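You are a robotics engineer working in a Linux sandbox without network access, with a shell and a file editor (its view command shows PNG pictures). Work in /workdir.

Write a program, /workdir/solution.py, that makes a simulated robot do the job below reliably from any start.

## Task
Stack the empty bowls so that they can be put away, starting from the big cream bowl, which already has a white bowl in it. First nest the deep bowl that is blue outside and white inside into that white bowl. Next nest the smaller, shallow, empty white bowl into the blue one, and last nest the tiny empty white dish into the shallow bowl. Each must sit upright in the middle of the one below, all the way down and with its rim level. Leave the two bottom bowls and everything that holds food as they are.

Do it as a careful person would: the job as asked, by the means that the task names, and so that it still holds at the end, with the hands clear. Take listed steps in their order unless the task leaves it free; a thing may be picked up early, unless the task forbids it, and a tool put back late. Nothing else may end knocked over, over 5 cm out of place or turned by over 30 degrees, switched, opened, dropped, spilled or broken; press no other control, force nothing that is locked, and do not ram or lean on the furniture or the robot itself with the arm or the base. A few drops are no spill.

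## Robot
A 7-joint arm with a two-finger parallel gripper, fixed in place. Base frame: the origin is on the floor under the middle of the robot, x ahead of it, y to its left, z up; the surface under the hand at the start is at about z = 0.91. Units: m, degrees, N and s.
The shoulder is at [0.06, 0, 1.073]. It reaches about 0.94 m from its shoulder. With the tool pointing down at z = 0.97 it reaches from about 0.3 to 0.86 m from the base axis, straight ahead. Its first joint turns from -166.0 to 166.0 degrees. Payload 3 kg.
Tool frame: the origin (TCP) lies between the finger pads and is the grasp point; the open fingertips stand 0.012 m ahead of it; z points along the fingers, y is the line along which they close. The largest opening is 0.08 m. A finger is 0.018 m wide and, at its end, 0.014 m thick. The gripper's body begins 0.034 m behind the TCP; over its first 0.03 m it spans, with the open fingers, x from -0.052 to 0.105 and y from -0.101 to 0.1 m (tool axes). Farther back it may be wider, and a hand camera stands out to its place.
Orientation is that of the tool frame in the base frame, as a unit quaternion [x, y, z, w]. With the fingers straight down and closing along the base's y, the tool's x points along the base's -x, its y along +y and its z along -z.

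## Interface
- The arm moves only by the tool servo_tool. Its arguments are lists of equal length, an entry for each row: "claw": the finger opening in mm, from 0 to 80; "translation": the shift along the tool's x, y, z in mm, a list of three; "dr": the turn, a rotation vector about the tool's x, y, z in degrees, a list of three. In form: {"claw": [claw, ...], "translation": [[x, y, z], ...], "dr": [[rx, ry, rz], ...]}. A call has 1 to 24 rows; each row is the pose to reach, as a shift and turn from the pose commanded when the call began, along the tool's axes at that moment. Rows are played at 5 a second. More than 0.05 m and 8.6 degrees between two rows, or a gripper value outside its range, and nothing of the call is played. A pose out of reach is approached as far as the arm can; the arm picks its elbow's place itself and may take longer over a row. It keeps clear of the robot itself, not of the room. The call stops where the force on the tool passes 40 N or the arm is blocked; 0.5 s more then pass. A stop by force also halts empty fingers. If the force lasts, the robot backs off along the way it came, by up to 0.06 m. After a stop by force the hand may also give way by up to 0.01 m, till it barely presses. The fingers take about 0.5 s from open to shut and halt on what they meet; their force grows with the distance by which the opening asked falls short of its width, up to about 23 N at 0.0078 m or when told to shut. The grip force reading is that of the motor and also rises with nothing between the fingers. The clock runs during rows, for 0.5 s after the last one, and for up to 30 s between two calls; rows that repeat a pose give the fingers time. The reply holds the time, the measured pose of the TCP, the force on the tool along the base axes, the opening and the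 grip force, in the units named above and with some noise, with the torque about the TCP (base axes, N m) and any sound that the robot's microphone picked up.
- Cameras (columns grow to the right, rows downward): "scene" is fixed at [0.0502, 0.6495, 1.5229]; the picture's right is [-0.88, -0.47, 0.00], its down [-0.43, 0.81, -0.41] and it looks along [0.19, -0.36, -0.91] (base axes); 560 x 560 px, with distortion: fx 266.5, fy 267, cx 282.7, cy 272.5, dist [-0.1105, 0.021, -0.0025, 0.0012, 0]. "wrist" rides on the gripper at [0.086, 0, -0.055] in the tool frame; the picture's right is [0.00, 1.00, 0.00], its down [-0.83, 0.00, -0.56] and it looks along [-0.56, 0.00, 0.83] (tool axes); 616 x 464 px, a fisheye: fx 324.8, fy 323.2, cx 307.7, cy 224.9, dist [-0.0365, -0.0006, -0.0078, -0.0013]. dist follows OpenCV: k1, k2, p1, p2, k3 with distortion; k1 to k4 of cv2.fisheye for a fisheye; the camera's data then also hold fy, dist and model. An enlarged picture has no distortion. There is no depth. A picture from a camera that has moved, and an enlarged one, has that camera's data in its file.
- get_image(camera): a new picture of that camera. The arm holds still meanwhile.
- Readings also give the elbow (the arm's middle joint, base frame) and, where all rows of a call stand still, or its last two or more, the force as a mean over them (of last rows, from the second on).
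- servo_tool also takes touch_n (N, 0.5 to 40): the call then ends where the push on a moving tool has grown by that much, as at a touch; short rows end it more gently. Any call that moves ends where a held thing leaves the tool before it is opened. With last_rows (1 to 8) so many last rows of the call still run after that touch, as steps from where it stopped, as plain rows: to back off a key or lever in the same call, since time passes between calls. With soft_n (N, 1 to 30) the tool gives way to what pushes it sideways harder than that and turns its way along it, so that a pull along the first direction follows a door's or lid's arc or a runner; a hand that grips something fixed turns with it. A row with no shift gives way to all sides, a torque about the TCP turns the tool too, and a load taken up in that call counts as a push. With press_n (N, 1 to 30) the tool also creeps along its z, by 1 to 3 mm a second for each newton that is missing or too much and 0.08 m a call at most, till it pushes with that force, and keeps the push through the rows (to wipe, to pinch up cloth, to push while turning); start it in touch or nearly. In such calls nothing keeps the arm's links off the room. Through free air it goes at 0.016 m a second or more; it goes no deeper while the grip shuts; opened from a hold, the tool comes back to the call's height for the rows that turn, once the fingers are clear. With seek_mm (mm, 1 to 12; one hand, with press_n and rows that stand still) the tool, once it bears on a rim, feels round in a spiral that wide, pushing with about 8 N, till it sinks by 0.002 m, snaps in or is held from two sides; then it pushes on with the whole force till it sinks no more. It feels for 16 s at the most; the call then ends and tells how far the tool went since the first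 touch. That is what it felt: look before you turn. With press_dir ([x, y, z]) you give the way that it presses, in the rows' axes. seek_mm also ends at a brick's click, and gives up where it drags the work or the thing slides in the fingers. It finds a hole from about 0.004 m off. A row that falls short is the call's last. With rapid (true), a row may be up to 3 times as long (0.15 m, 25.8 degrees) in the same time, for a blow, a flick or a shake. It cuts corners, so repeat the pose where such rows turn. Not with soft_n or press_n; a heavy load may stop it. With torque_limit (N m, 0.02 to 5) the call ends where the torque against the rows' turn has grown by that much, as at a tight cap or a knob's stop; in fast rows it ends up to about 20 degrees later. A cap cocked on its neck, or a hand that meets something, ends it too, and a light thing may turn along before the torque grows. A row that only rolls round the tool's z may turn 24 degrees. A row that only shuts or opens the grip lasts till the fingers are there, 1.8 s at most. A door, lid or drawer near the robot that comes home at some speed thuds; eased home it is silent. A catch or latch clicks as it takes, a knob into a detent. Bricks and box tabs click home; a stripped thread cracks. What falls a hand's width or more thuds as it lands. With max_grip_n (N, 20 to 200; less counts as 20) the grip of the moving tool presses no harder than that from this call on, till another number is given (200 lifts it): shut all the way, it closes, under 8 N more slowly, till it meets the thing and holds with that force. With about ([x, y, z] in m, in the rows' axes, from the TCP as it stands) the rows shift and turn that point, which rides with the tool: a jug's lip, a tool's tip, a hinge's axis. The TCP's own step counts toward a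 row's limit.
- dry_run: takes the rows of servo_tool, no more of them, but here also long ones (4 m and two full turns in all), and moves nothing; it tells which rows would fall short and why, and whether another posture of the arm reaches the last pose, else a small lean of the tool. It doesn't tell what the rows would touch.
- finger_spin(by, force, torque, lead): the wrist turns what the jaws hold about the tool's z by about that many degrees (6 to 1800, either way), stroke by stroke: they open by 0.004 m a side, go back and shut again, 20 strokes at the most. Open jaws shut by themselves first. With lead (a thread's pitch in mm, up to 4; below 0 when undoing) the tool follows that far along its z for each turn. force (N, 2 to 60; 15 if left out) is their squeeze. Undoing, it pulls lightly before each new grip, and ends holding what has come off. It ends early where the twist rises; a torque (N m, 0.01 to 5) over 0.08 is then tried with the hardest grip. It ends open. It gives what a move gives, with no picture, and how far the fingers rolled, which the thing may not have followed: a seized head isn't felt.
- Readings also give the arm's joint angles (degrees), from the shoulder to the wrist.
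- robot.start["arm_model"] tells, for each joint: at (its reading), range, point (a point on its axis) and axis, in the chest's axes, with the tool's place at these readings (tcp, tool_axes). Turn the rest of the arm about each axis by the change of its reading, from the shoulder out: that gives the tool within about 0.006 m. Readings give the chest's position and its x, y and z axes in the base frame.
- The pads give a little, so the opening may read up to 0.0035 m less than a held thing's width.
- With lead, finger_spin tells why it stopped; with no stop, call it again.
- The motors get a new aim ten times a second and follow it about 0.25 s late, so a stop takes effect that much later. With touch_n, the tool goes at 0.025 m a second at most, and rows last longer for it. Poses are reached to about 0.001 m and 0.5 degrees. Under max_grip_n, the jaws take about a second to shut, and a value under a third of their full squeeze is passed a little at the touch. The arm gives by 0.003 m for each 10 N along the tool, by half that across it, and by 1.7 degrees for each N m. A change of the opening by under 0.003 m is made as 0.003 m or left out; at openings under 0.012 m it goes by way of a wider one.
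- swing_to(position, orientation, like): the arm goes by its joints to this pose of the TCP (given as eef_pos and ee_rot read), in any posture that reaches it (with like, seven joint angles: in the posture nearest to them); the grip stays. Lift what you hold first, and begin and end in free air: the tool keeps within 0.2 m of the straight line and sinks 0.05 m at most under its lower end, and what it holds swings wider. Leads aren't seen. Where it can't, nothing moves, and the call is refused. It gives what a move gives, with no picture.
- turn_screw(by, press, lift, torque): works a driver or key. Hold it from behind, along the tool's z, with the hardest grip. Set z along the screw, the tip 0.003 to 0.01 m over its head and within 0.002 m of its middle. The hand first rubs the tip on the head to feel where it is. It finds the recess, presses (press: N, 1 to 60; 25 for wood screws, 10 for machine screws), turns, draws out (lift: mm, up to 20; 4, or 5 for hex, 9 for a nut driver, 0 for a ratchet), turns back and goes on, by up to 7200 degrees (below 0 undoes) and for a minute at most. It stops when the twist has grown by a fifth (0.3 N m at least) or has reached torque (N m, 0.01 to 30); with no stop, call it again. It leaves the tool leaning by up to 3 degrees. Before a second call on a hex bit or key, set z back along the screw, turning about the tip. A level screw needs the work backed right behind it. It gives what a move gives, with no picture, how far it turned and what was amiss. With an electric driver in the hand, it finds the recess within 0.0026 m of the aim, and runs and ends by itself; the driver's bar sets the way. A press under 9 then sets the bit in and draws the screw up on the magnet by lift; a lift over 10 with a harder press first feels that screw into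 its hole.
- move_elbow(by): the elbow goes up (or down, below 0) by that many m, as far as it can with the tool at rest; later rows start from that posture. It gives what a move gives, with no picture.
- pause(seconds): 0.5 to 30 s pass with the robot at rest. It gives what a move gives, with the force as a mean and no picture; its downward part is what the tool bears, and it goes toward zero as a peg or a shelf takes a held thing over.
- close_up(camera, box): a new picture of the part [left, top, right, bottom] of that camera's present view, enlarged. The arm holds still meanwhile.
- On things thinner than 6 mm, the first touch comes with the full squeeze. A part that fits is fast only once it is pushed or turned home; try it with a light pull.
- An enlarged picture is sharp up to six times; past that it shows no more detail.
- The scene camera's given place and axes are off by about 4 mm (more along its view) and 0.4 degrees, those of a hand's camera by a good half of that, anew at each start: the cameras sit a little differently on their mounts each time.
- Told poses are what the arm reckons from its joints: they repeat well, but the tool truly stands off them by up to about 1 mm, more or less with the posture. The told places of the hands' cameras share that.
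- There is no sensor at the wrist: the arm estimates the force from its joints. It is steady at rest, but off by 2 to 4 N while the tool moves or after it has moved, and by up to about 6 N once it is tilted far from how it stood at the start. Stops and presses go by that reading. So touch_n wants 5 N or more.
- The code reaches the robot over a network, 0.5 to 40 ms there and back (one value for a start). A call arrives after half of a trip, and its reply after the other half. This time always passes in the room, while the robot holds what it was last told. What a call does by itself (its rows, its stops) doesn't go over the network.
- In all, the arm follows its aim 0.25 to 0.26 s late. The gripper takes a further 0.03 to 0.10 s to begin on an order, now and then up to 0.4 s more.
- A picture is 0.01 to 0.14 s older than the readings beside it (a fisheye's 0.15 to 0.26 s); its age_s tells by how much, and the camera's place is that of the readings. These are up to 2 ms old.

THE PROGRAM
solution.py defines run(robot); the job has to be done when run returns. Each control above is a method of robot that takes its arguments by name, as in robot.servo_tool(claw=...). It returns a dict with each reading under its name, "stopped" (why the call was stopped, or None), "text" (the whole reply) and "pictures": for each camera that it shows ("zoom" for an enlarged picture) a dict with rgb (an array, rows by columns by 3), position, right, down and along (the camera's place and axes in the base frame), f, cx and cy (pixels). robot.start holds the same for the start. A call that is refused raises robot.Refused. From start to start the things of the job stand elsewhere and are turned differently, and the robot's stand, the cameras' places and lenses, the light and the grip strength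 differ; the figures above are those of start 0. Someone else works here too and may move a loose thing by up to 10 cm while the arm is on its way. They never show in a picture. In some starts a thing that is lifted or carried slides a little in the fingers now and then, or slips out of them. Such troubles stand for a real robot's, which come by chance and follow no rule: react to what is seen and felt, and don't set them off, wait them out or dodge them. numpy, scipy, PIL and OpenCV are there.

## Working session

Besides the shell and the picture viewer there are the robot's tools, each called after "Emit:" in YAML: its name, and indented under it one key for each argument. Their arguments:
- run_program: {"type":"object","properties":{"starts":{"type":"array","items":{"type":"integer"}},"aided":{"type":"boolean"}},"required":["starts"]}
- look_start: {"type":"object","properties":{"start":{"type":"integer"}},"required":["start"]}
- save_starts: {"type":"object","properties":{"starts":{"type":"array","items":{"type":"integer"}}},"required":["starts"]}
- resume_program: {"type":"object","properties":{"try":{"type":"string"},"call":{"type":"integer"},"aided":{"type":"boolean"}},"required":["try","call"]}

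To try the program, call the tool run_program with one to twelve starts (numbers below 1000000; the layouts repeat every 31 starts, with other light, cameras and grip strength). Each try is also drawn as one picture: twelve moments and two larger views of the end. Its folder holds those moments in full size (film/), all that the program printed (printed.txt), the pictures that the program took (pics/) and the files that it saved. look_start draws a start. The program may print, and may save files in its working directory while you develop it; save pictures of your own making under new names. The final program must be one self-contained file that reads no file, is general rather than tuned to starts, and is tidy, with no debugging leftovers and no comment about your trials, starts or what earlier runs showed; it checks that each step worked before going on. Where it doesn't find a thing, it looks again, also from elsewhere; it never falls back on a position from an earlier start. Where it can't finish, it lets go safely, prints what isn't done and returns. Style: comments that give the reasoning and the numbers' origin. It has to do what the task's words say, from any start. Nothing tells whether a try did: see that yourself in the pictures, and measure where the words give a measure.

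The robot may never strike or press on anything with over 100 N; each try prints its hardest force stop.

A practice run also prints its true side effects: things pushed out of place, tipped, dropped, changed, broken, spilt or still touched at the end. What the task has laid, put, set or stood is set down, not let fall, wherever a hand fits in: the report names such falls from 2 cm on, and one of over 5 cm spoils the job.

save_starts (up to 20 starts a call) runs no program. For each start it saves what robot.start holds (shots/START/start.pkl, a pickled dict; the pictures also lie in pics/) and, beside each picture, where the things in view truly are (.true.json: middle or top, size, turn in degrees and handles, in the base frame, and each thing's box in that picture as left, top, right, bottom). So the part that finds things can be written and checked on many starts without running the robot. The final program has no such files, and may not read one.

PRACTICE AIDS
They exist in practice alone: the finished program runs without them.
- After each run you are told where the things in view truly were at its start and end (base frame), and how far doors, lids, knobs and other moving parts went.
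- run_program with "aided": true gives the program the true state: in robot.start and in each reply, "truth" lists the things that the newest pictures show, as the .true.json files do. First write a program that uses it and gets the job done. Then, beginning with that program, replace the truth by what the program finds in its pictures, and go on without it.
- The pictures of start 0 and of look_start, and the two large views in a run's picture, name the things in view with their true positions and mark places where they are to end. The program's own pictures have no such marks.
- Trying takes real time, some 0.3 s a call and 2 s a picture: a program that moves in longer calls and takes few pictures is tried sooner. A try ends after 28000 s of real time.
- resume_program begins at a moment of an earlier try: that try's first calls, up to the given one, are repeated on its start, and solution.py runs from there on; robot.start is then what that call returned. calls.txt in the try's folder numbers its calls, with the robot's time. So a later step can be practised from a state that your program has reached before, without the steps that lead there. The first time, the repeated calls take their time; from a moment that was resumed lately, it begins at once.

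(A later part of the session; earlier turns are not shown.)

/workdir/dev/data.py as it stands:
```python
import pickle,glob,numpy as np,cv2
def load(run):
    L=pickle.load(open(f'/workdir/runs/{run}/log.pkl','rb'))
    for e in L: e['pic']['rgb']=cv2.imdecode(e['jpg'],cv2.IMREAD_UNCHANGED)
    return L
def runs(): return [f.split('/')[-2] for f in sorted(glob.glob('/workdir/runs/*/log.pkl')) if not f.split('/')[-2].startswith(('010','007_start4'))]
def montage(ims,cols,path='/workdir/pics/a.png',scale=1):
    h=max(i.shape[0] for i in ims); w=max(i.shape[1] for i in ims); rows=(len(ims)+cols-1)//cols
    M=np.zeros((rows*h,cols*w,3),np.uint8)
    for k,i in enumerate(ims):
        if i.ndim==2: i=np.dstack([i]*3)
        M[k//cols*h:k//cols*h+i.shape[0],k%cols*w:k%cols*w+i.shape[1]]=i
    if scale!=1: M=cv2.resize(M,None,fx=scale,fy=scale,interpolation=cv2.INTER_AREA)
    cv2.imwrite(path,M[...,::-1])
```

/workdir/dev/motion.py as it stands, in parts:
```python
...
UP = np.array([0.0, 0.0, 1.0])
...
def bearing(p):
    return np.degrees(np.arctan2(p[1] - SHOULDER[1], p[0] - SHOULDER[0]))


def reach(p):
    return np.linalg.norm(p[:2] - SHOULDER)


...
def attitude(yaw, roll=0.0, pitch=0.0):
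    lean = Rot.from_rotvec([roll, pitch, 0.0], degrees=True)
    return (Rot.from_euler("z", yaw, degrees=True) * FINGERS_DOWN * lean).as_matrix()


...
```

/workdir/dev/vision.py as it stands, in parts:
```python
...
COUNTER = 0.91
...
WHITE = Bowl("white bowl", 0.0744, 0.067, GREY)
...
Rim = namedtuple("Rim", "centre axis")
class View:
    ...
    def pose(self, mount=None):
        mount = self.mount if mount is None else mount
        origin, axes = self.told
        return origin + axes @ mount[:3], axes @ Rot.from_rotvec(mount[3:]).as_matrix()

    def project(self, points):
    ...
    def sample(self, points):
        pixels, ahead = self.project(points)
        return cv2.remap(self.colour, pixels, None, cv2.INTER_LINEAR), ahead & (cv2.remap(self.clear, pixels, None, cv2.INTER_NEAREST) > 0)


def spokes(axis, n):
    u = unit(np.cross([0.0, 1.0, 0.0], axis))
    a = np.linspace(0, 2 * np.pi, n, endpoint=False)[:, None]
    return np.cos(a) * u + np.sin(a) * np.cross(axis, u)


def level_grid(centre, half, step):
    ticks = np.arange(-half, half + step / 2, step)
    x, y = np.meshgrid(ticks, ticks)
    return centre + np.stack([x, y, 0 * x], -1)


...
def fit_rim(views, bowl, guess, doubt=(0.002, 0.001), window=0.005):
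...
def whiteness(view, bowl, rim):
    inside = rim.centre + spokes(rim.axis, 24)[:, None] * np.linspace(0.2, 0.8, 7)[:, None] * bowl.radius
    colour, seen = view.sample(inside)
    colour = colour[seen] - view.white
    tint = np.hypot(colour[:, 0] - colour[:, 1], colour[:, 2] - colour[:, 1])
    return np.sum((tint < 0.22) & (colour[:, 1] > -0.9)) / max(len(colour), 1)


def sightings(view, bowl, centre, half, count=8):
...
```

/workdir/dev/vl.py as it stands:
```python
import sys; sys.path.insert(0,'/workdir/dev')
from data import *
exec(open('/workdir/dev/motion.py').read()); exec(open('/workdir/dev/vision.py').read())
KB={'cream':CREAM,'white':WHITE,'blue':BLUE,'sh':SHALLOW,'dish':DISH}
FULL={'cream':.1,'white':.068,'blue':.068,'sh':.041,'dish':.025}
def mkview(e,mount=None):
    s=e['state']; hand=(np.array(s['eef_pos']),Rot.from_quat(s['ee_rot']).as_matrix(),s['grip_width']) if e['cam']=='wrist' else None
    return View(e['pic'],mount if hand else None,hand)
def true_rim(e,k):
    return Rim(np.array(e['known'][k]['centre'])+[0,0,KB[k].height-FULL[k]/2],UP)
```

View /workdir/pics/a.png

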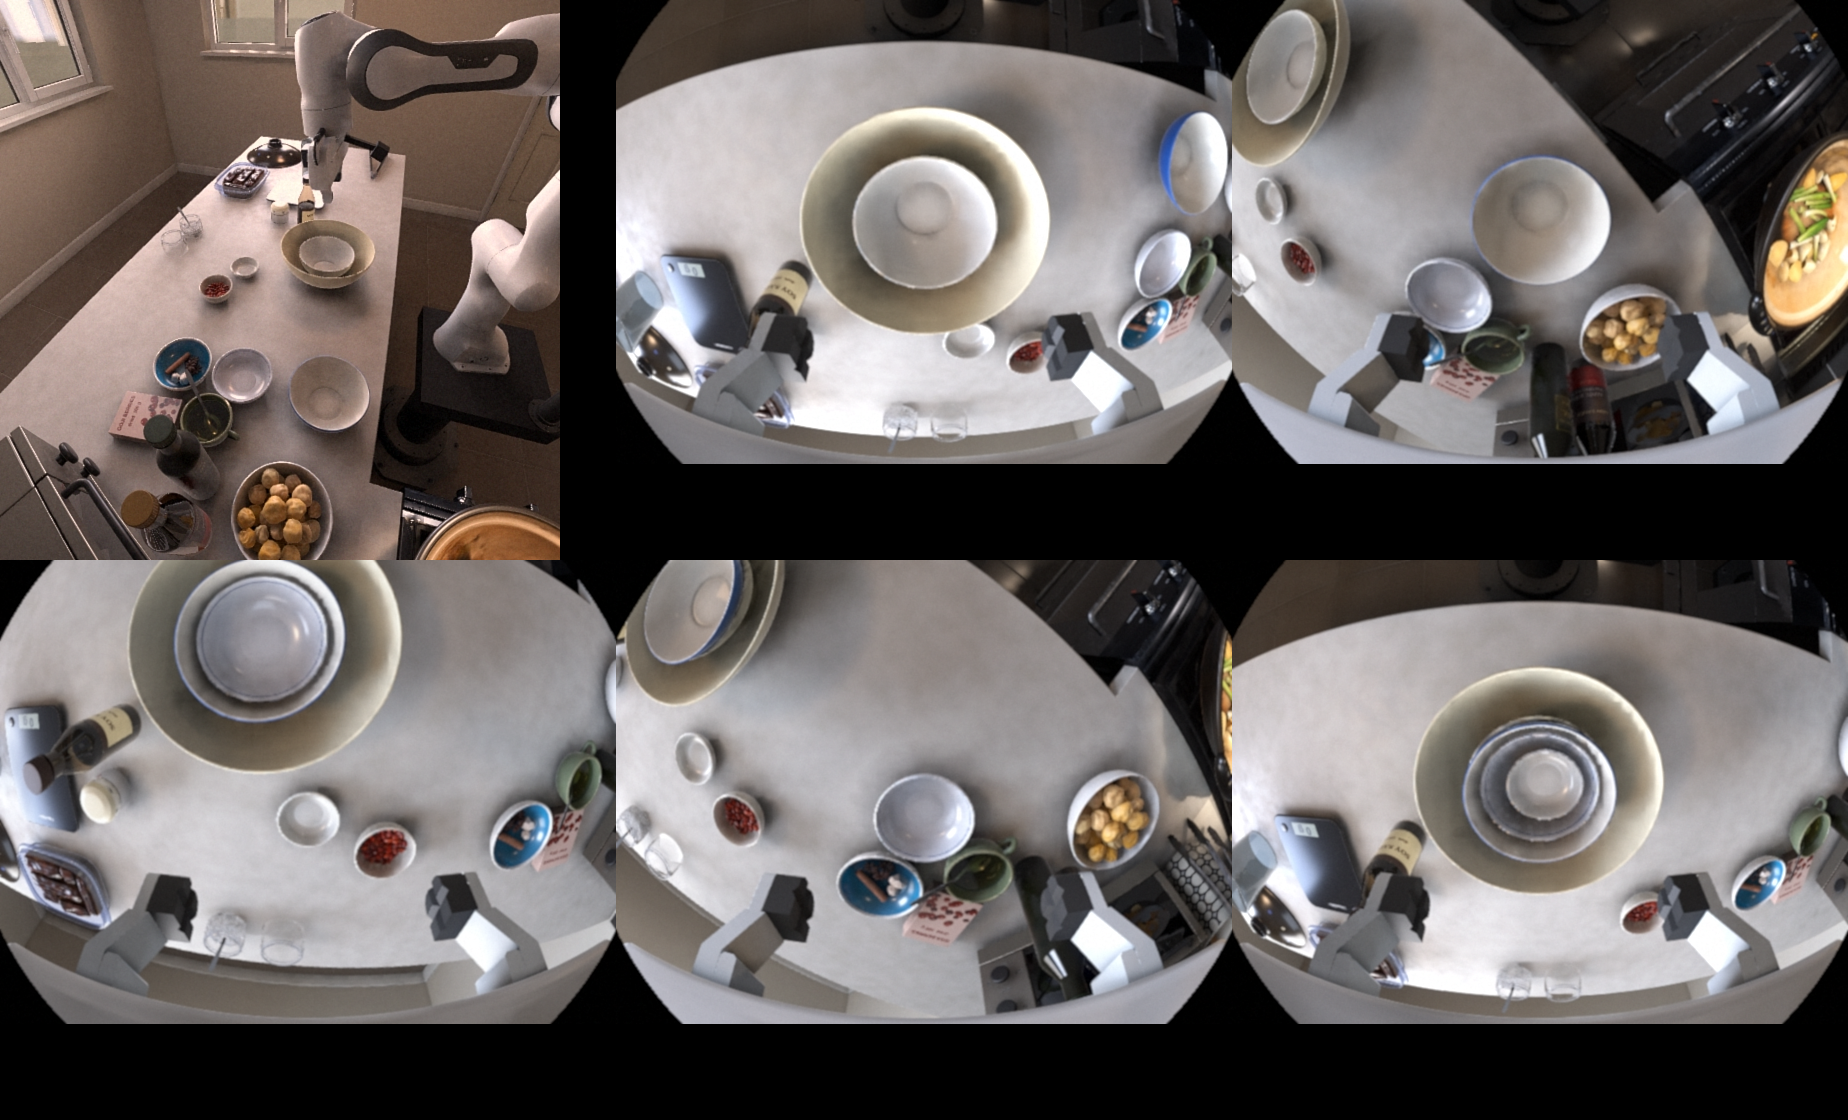

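```bash
cd /workdir && cat >> dev/vision.py <<'E'


def raised_points(views, centre):
    first, others = views[0], views[1:]
    origin = first.pose()[0]
    floor = level_grid(np.array([*(centre[:2] + 0.2 * (centre - origin)[:2]), COUNTER]), 0.36, 0.0025)
    heights = np.arange(COUNTER, 1.19, 0.005)

    def patches(view, points):
        colour, seen = view.sample(points)
        mean = cv2.blur(colour, (7, 7))
        return colour, mean, (cv2.blur(colour ** 2, (7, 7)) - mean ** 2) @ ONES + 0.03 ** 2, cv2.erode(seen.astype(np.uint8), np.ones((7, 7)))

    def at(z):
        return origin + (floor - origin) * (origin[2] - z) / (origin[2] - COUNTER)
    a, mean_a, var_a, seen_a = patches(first, floor)
    match = []
    for z in heights:
        each = []
        for view in others:
            b, mean_b, var_b, seen_b = patches(view, at(z))
            each.append((cv2.blur(a * b, (7, 7)) - mean_a * mean_b) @ ONES / np.sqrt(var_a * var_b) * seen_a * seen_b)
        match.append(np.min(each, axis=0))
    match = np.array(match)
    z = heights[match.argmax(0)]
    rival = np.where(np.abs(heights[:, None, None] - z) > 0.02, match, 0).max(0)
    sure = (match.max(0) > 0.6) & (match.max(0) > rival + 0.15)
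    agree = np.abs(cv2.medianBlur(np.float32(z * sure), 5) - z) < 0.008
    return at(z[..., None])[sure & agree & (z > COUNTER + 0.012)]


ONES = np.ones(3, np.float32)
E
cat > /tmp/v2.py <<'E'
exec(open('/workdir/dev/vl.py').read())
import time
cal=pickle.load(open('/tmp/cal.pkl','rb')); ims=[]
for run,k in [('007_start2','sh'),('007_start2','blue'),('012_start4','sh'),('012_start26','sh'),('007_start8','blue'),('012_start3','dish')]:
    T={e['tag']:e for e in load(run)}; V=[mkview(T[f'{k}_look{i}'],cal[run]) for i in(1,0,2)]; c=true_rim(T[f'{k}_look2'],k).centre
    t0=time.time(); P=raised_points(V,c); print(len(P),time.time()-t0)
    im=T[f'{k}_look1']['pic']['rgb'].copy(); top=np.zeros((464,464,3),np.uint8)
    P=P[np.argsort(P[:,2])]; col=cv2.applyColorMap(np.uint8(np.clip((P[:,2]-.93)/.14,0,1)*255),cv2.COLORMAP_JET)[:,0,::-1]
    uv=V[0].project(P)[0].astype(int); im[uv[:,1].clip(0,463),uv[:,0].clip(0,615)]=col
    A=attitude(bearing(c)); q=((P-c)@A[:,[1,0]]*[800,-800]+232).astype(int)
    for (x,y),cc in zip(q,col): cv2.circle(top,(int(x),int(y)),1,tuple(map(int,cc)),-1)
    cv2.circle(top,(232,232),int(.146*800),(255,255,255),1)
    ims.append(np.hstack([im,top]))
montage(ims,2,scale=.85)
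E
python /tmp/v2.py
```

```text
12406 0.7516782283782959
11932 0.6209139823913574
8865 0.6075427532196045
13089 0.619422435760498
14499 0.5653245449066162
7138 0.5888383388519287
```

View /workdir/pics/a.png

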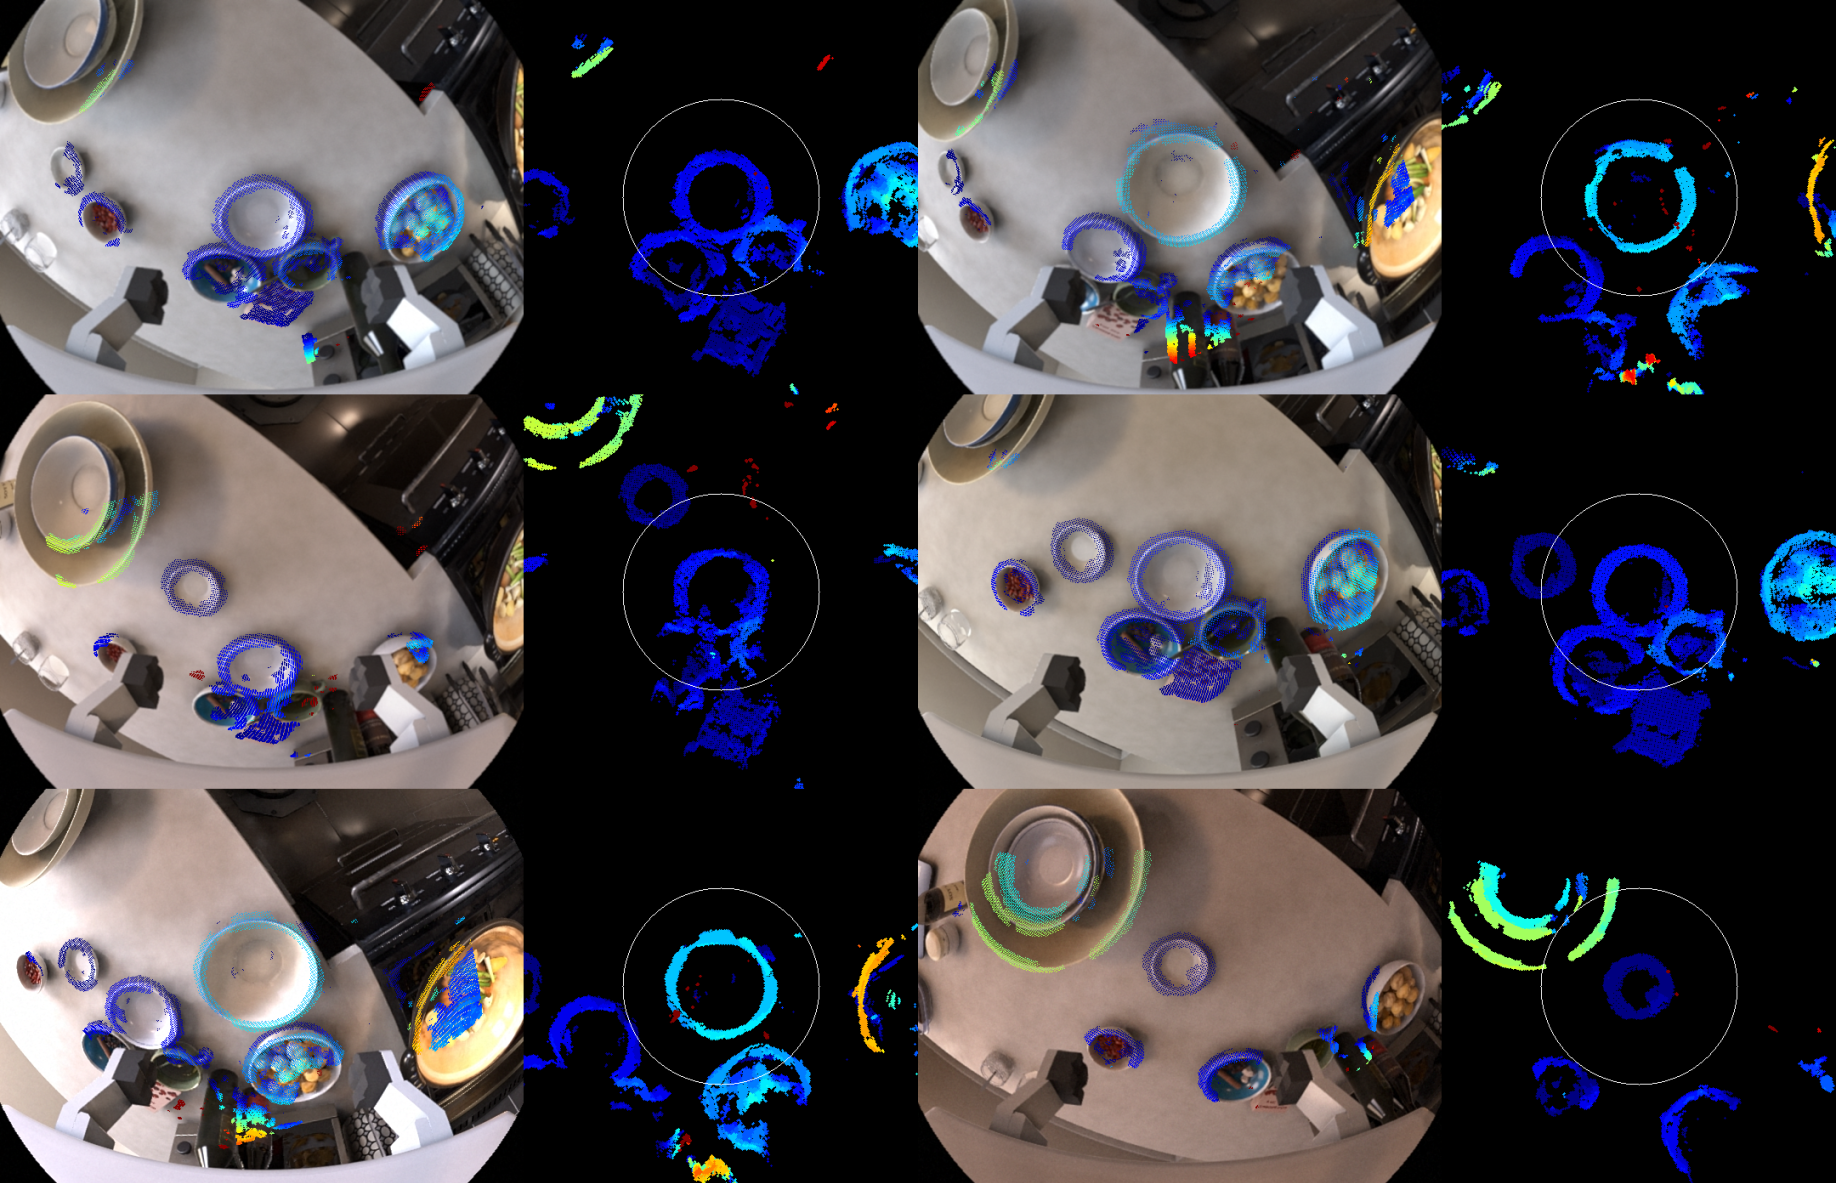

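```bash
cd /workdir && cat > /tmp/v2.py <<'E'
exec(open('/workdir/dev/vl.py').read())
cal=pickle.load(open('/tmp/cal.pkl','rb'))
rng=np.random.default_rng(0)
def tilt(r): return np.degrees(np.arccos(r.axis[2]))
for k in('blue','sh','dish'):
  for name,tags,doubt in [('look',['look0','look1','look2'],(.01,.2)),('pre',['pre'],(.002,.001)),('check',['check0','check1','check2'],(.01,.2)),('grip',['grip'],(.004,.07)),('over',['over'],(.004,.07)),('near',['near'],(.004,.07))]:
    out=[]
    for run in runs():
        T={e['tag']:e for e in load(run)}
        if f'{k}_{tags[0]}' not in T or (k=='dish' and name=='check' and run in('012_start6','012_start22')): continue
        V=[mkview(T[f'{k}_{t}'],cal[run]) for t in tags]; r0=true_rim(T[f'{k}_{tags[-1]}'],k)
        r,s=fit_rim(V,KB[k],Rim(r0.centre+rng.normal(0,.001,3),UP),doubt,window=.004)
        d=(r.centre-r0.centre)*1000
        out.append(f'{np.hypot(*d[:2]):.1f},{d[2]:+.1f},{tilt(r):.1f}°({T[f"{k}_{tags[-1]}"]["known"][k]["tilt"]}),{s:.2f}')
    print(k,name,' '.join(out))
E
python /tmp/v2.py
```

```text
blue look 1.5,-2.1,1.4°(0),0.89 1.1,-1.1,1.4°(0),0.74 1.1,-0.5,0.8°(0),0.77 1.4,-2.6,1.8°(0),0.77 0.8,-1.0,0.2°(0),0.81 0.3,-1.0,0.9°(0),0.80 1.1,-0.8,0.2°(0),0.80 0.5,-1.3,0.2°(0),0.84 1.5,-0.3,0.7°(0),0.71
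blue pre 1.1,-1.3,0.0°(0),0.65 2.3,-1.4,0.0°(0),0.57 1.7,-0.5,0.0°(0),0.71 0.5,-0.7,0.0°(0),0.59 0.3,-0.9,0.0°(0),0.64 0.1,-0.6,0.0°(0),0.71 1.2,-0.6,0.0°(0),0.66 0.1,-1.1,0.0°(0),0.63 0.8,-0.8,0.0°(0),0.68
blue check 0.5,-0.9,1.0°(0),0.83 0.2,-1.0,1.7°(0),0.76 0.3,-0.7,1.0°(0),0.84 0.5,-0.3,0.7°(0),0.84 0.6,-0.5,2.1°(0),0.77 0.4,-1.2,1.0°(0),0.85 0.3,-0.3,1.5°(0),0.81 1.4,-0.6,1.6°(0),0.79 0.2,-0.2,0.5°(0),0.80
blue grip 2.5,-1.6,0.9°(1),0.45 1.7,-0.1,0.3°(0),0.43 0.7,+0.6,1.1°(1),0.40 1.4,+0.0,0.6°(0),0.52 1.2,-0.2,0.8°(1),0.39 1.5,-1.4,0.8°(1),0.41 1.6,-1.2,1.1°(1),0.48 0.5,-0.1,1.6°(0),0.41 1.7,-0.9,1.1°(1),0.40
blue over 1.2,-1.6,3.1°(3),0.74 2.1,-0.4,0.3°(0),0.60 1.0,+1.2,1.4°(0),0.38 0.2,+1.1,2.4°(0),0.41 0.6,-0.6,2.2°(2),0.66 0.6,-1.8,1.1°(0),0.63 2.2,-1.6,1.6°(1),0.70 0.1,-1.1,0.3°(1),0.52 0.4,-0.9,0.5°(1),0.62
blue near 3.5,-0.4,2.2°(3),0.22 1.8,-1.0,0.5°(0),0.60 0.7,-0.1,1.1°(1),0.52 1.0,-0.9,0.2°(0),0.57 0.5,-0.3,2.4°(2),0.61 0.8,-0.3,0.8°(0),0.51 0.7,-1.0,1.6°(1),0.52 0.6,-0.4,0.4°(0),0.58 0.3,-0.5,0.1°(0),0.62
sh look 1.7,+0.3,2.6°(0),0.81 0.5,-1.3,2.5°(0),0.78 0.9,-1.2,2.5°(0),0.82 0.3,-0.4,2.2°(0),0.88 1.0,+0.2,1.9°(0),0.87 0.6,-0.5,2.8°(0),0.80 1.5,-0.1,2.9°(0),0.69 1.3,-0.3,2.7°(0),0.78 2.0,+0.8,3.1°(0),0.70
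sh pre 0.7,-1.0,0.0°(0),0.88 2.0,-1.4,0.0°(0),0.78 1.3,-1.1,0.0°(0),0.83 0.9,-1.4,0.0°(0),0.71 0.3,-0.3,0.0°(0),0.84 0.4,-0.7,0.0°(0),0.81 0.4,-0.6,0.0°(0),0.82 1.0,-0.9,0.0°(0),0.84 0.6,-0.7,0.0°(0),0.82
sh check 1.1,-2.5,1.4°(0),0.85 0.5,-2.5,1.4°(0),0.78 0.8,-1.4,0.6°(1),0.84 0.6,-2.1,0.9°(1),0.86 1.2,-2.0,0.8°(0),0.86 1.1,-2.3,0.6°(0),0.84 1.0,-2.1,0.9°(0),0.84 0.6,-1.5,0.0°(0),0.77 0.4,-2.4,1.3°(0),0.81
sh grip 2.0,-1.5,0.4°(0),0.66 1.5,-2.5,1.6°(0),0.71 1.6,-1.7,1.1°(0),0.67 0.8,-1.9,0.6°(0),0.46 0.2,-1.7,1.3°(0),0.78 0.5,-1.6,0.8°(0),0.64 0.3,-2.2,1.6°(0),0.76 0.8,-2.2,1.4°(0),0.76 0.5,-2.0,1.7°(0),0.70
sh over 2.7,-1.1,1.0°(0),0.66 3.1,-1.2,0.9°(0),0.65 3.8,-1.3,1.7°(0),0.52 1.8,-1.0,1.8°(0),0.60 2.1,-1.2,2.8°(0),0.52 1.9,-0.8,2.5°(0),0.71 2.5,-0.8,2.2°(0),0.76 1.2,+0.7,0.1°(0),0.45 2.3,-1.0,1.8°(0),0.64
sh near 1.3,-0.5,2.3°(0),0.66 1.3,-1.3,1.0°(0),0.67 4.0,+0.3,1.3°(0),0.66 1.3,-0.8,1.4°(0),0.76 1.0,-0.6,1.3°(0),0.77 0.7,-0.7,0.5°(0),0.67 0.7,-1.0,0.3°(0),0.74 0.6,-1.0,0.5°(0),0.75 1.0,-1.6,1.4°(0),0.74
dish look 0.3,-1.3,2.9°(0),0.91 0.8,-1.0,4.5°(0),0.78 0.9,-1.4,3.2°(0),0.91 0.3,-0.9,3.2°(0),0.91 0.5,-1.2,3.3°(0),0.89 1.2,-2.1,4.8°(0),0.87 0.7,-1.1,3.7°(0),0.85 0.6,-1.4,3.5°(0),0.85 1.4,-1.6,4.8°(0),0.76
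dish pre 0.8,-0.9,0.0°(0),0.68 1.1,-1.6,0.0°(0),0.73 0.9,-0.8,0.0°(0),0.78 0.7,-0.6,0.0°(0),0.64 0.5,-1.5,0.0°(0),0.74 0.4,-1.9,0.0°(0),0.55 1.3,-1.7,0.0°(0),0.61 0.8,-1.7,0.0°(0),0.76 0.3,-1.0,0.0°(0),0.46
dish check 0.4,-0.3,2.3°(0),0.84 0.4,-2.0,3.8°(0),0.74 0.4,-1.9,3.7°(1),0.79 1.0,-0.4,3.5°(0),0.81 0.6,-2.1,3.5°(0),0.83 0.4,-1.9,3.9°(0),0.79 0.3,-0.2,3.3°(0),0.81
dish grip 1.3,+0.1,0.8°(1),0.39 1.7,-1.1,0.7°(0),0.39 1.5,+1.2,0.0°(0),0.00 1.5,+1.0,0.6°(0),0.57 2.8,-6.7,3.8°(0),0.64 1.6,+0.3,0.9°(0),0.12 1.3,-0.1,0.0°(0),0.00 2.0,+1.1,0.0°(0),0.00 2.1,-0.3,0.0°(0),0.00
dish over 2.4,+1.4,1.1°(1),0.45 0.9,-3.2,2.2°(1),0.44 3.2,-0.5,2.4°(0),0.40 2.8,+1.0,1.7°(0),0.40 0.5,+0.7,0.0°(0),0.00 1.3,+2.0,0.0°(0),0.00 1.7,-0.5,0.0°(0),0.00 0.6,-0.0,0.0°(1),0.00 0.5,+0.8,0.0°(1),0.00
dish near 2.2,-4.4,4.8°(1),0.68 1.7,-3.4,3.4°(1),0.57 1.2,-1.9,3.1°(1),0.61 2.5,+1.6,0.7°(0),0.62 2.1,+1.5,1.8°(0),0.55 1.4,-5.4,6.1°(0),0.85 0.9,+0.6,0.5°(1),0.65 1.0,+0.2,0.1°(0),0.59 0.7,-3.6,4.8°(1),0.77
```

```bash
cd /workdir
cat > /tmp/v2.py <<'E'
exec(open('/workdir/dev/vl.py').read())
import json
for s in range(31):
    S=pickle.load(open(f'shots/{s}/start.pkl','rb')); pic=S['pictures']['scene']; v=View(pic); out=[]; cw=None
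    for k,z in(('white',.985),('blue',.978),('sh',.9495),('dish',.9335)):
        F=sightings(v,KB[k],np.array([.3,.2,z]),.6)
        if k=='white':
            def creamy(r):
                col,seen=v.sample(r.centre+spokes(UP,24)[:,None]*np.linspace(.085,.11,4)[:,None]); col=col[seen]-v.white
                return np.mean(col[:,2]-col[:,1]<-.13) if len(col) else 0
            F=[f for f in F if creamy(f[0])>.6]; cw=F[0][0].centre if F else None
        elif cw is not None: F=[f for f in F if np.linalg.norm(f[0].centre-cw)>.12]
        out.append(f'{k} {bearing(F[0][0].centre):4.0f} {reach(F[0][0].centre):.2f} ({F[0][1]:.2f})' if F and F[0][1]>.58 else f'{k} -               ')
    print(f'{s:2}',*out,'| start',round(bearing(np.array(S['eef_pos']))))
E
python /tmp/v2.py
```

```text
 0 white -                blue   95 0.46 (0.73) sh   84 0.67 (0.88) dish -                | start 70
 1 white -                blue   90 0.52 (0.77) sh   86 0.71 (0.96) dish   77 0.62 (0.95) | start 84
 2 white -                blue   47 0.51 (0.62) sh -                dish -                | start 27
 3 white -                blue   92 0.48 (0.91) sh   84 0.69 (0.94) dish   71 0.58 (0.95) | start 100
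 4 white -                blue   93 0.55 (0.77) sh   85 0.76 (0.89) dish   76 0.62 (0.95) | start 125
 5 white   50 0.45 (0.89) blue   87 0.46 (0.79) sh   84 0.67 (0.92) dish   74 0.61 (0.78) | start 33
 6 white -                blue   54 0.51 (0.63) sh   84 0.74 (0.89) dish   76 0.64 (0.74) | start 62
 7 white -                blue   94 0.53 (0.67) sh   86 0.71 (0.86) dish -                | start 116
 8 white    6 0.43 (0.75) blue   56 0.56 (0.72) sh   40 0.67 (0.87) dish   27 0.63 (0.85) | start 68
 9 white   56 0.46 (0.90) blue   89 0.50 (0.87) sh   86 0.71 (0.96) dish   72 0.63 (0.92) | start 110
10 white -                blue   94 0.49 (0.85) sh   83 0.68 (0.75) dish   71 0.62 (0.69) | start 116
11 white -                blue   94 0.56 (0.80) sh   84 0.75 (0.90) dish   70 0.69 (0.81) | start 47
12 white -                blue   94 0.51 (0.78) sh   87 0.71 (0.90) dish   77 0.66 (0.69) | start 38
13 white -                blue   92 0.50 (0.77) sh   87 0.71 (0.93) dish   73 0.65 (0.82) | start 61
14 white -                blue   91 0.46 (0.86) sh   86 0.71 (0.95) dish   77 0.65 (0.85) | start 49
15 white -                blue   87 0.54 (0.67) sh   81 0.71 (0.95) dish   70 0.64 (0.92) | start 124
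16 white -                blue   81 0.44 (0.85) sh   81 0.72 (0.88) dish   70 0.64 (0.64) | start 122
17 white -                blue   87 0.50 (0.68) sh   86 0.71 (0.96) dish  -24 0.87 (0.60) | start 67
18 white -                blue   91 0.46 (0.89) sh   87 0.70 (0.98) dish   78 0.61 (0.96) | start 65
19 white   51 0.46 (0.83) blue   86 0.47 (0.76) sh   84 0.68 (0.95) dish   71 0.61 (0.92) | start 81
20 white -                blue   81 0.47 (0.87) sh   81 0.71 (0.97) dish   68 0.65 (0.98) | start 76
21 white -                blue   95 0.52 (0.84) sh   86 0.72 (0.94) dish   74 0.69 (0.90) | start 90
22 white -                blue   58 0.55 (0.76) sh   45 0.41 (0.85) dish -                | start 51
23 white   12 0.45 (0.74) blue   58 0.57 (0.72) sh   43 0.70 (0.64) dish  -13 0.56 (0.58) | start 17
24 white   55 0.52 (0.66) blue   83 0.53 (0.88) sh   84 0.76 (0.89) dish   73 0.73 (0.86) | start 57
25 white -                blue   95 0.52 (0.82) sh   84 0.68 (0.88) dish   69 0.60 (0.81) | start 96
26 white  -51 0.40 (0.86) blue   -3 0.39 (0.70) sh  -10 0.60 (0.60) dish  -24 0.58 (0.69) | start 2
27 white -                blue   89 0.56 (0.83) sh   84 0.76 (0.87) dish   70 0.72 (0.92) | start 113
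28 white -                blue   92 0.46 (0.89) sh   87 0.72 (0.88) dish   74 0.65 (0.72) | start 70
29 white -                blue   49 0.51 (0.79) sh -                dish   26 0.65 (0.62) | start 5
30 white -                blue   95 0.55 (0.78) sh   87 0.71 (0.93) dish   76 0.68 (0.96) | start 92
```

```bash
cd /workdir && cat > /tmp/v2.py <<'E'
exec(open('/workdir/dev/vl.py').read())
for run in runs():
    out=[]
    for e in load(run):
        if e['tag'] not in('first0','first1','blue_over','blue_check1','sh_over','dish_over','home') or 'white' not in e['known']: continue
        v=mkview(e); r=true_rim(e,'white' if e['tag'] in('first0','first1','blue_over','home') else 'blue')
        if e['tag'] in('sh_over','dish_over','blue_check1'): r=Rim(np.array([*e['known']['white']['centre'][:2],1.011]),UP)
        col,seen=v.sample(r.centre+spokes(UP,24)[:,None]*np.linspace(.09,.11,4)[:,None]); col=col[seen]-v.white
        if len(col)>30: out.append(e['tag']+' %.2f %.2f'%tuple(np.percentile(col[:,2]-col[:,1],[50,75]))+' w%.2f'%whiteness(v,WHITE,r))
    print(run,*out)
E
python /tmp/v2.py
```

```text
007_start1 first0 -0.12 -0.07 w1.00 first1 -0.14 -0.09 w1.00 blue_over -0.03 0.04 w0.68 blue_check1 -0.12 -0.07 w1.00 sh_over -0.05 0.01 w0.91 dish_over -0.08 -0.05 w0.94
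007_start2 first0 -0.13 -0.11 w1.00 first1 -0.14 -0.12 w1.00 blue_over -0.07 -0.02 w0.70 blue_check1 -0.12 -0.10 w1.00 sh_over -0.10 0.03 w1.00 dish_over -0.10 -0.08 w0.98
007_start8 first0 -0.16 -0.09 w1.00 first1 -0.17 -0.13 w1.00 blue_over -0.05 -0.01 w0.79 blue_check1 -0.13 -0.10 w1.00 sh_over -0.10 0.01 w1.00 dish_over -0.09 -0.03 w0.96
012_start22 first0 -0.13 -0.10 w1.00 first1 -0.14 -0.11 w1.00 blue_over -0.07 -0.03 w0.71 blue_check1 -0.12 -0.10 w1.00 sh_over -0.08 0.05 w1.00 dish_over -0.12 -0.08 w0.98
012_start26 blue_over -0.08 -0.04 w0.65 blue_check1 -0.13 -0.10 w1.00 sh_over -0.11 -0.01 w1.00 dish_over -0.11 -0.09 w0.98
012_start3 home -0.17 -0.13 w1.00 first0 -0.12 -0.09 w1.00 first1 -0.14 -0.11 w1.00 blue_over -0.05 -0.02 w0.64 blue_check1 -0.13 -0.10 w1.00 sh_over -0.08 0.01 w1.00 dish_over -0.11 -0.09 w0.97
012_start4 home -0.15 -0.11 w1.00 first0 -0.11 -0.08 w1.00 first1 -0.14 -0.09 w1.00 blue_over -0.05 -0.01 w0.67 blue_check1 -0.12 -0.09 w1.00 sh_over -0.08 0.01 w1.00 dish_over -0.11 -0.08 w0.99
012_start5 home -0.13 -0.09 w1.00 first0 -0.13 -0.09 w1.00 first1 -0.15 -0.12 w1.00 blue_over -0.04 0.02 w0.62 blue_check1 -0.12 -0.10 w1.00 sh_over -0.09 -0.03 w1.00 dish_over -0.10 -0.08 w0.98
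012_start6 home -0.14 -0.11 w1.00 first0 -0.12 -0.09 w1.00 first1 -0.13 -0.10 w1.00 blue_over -0.05 -0.02 w0.70 blue_check1 -0.11 -0.09 w1.00 sh_over -0.06 0.04 w1.00 dish_over -0.10 -0.07 w0.99
```

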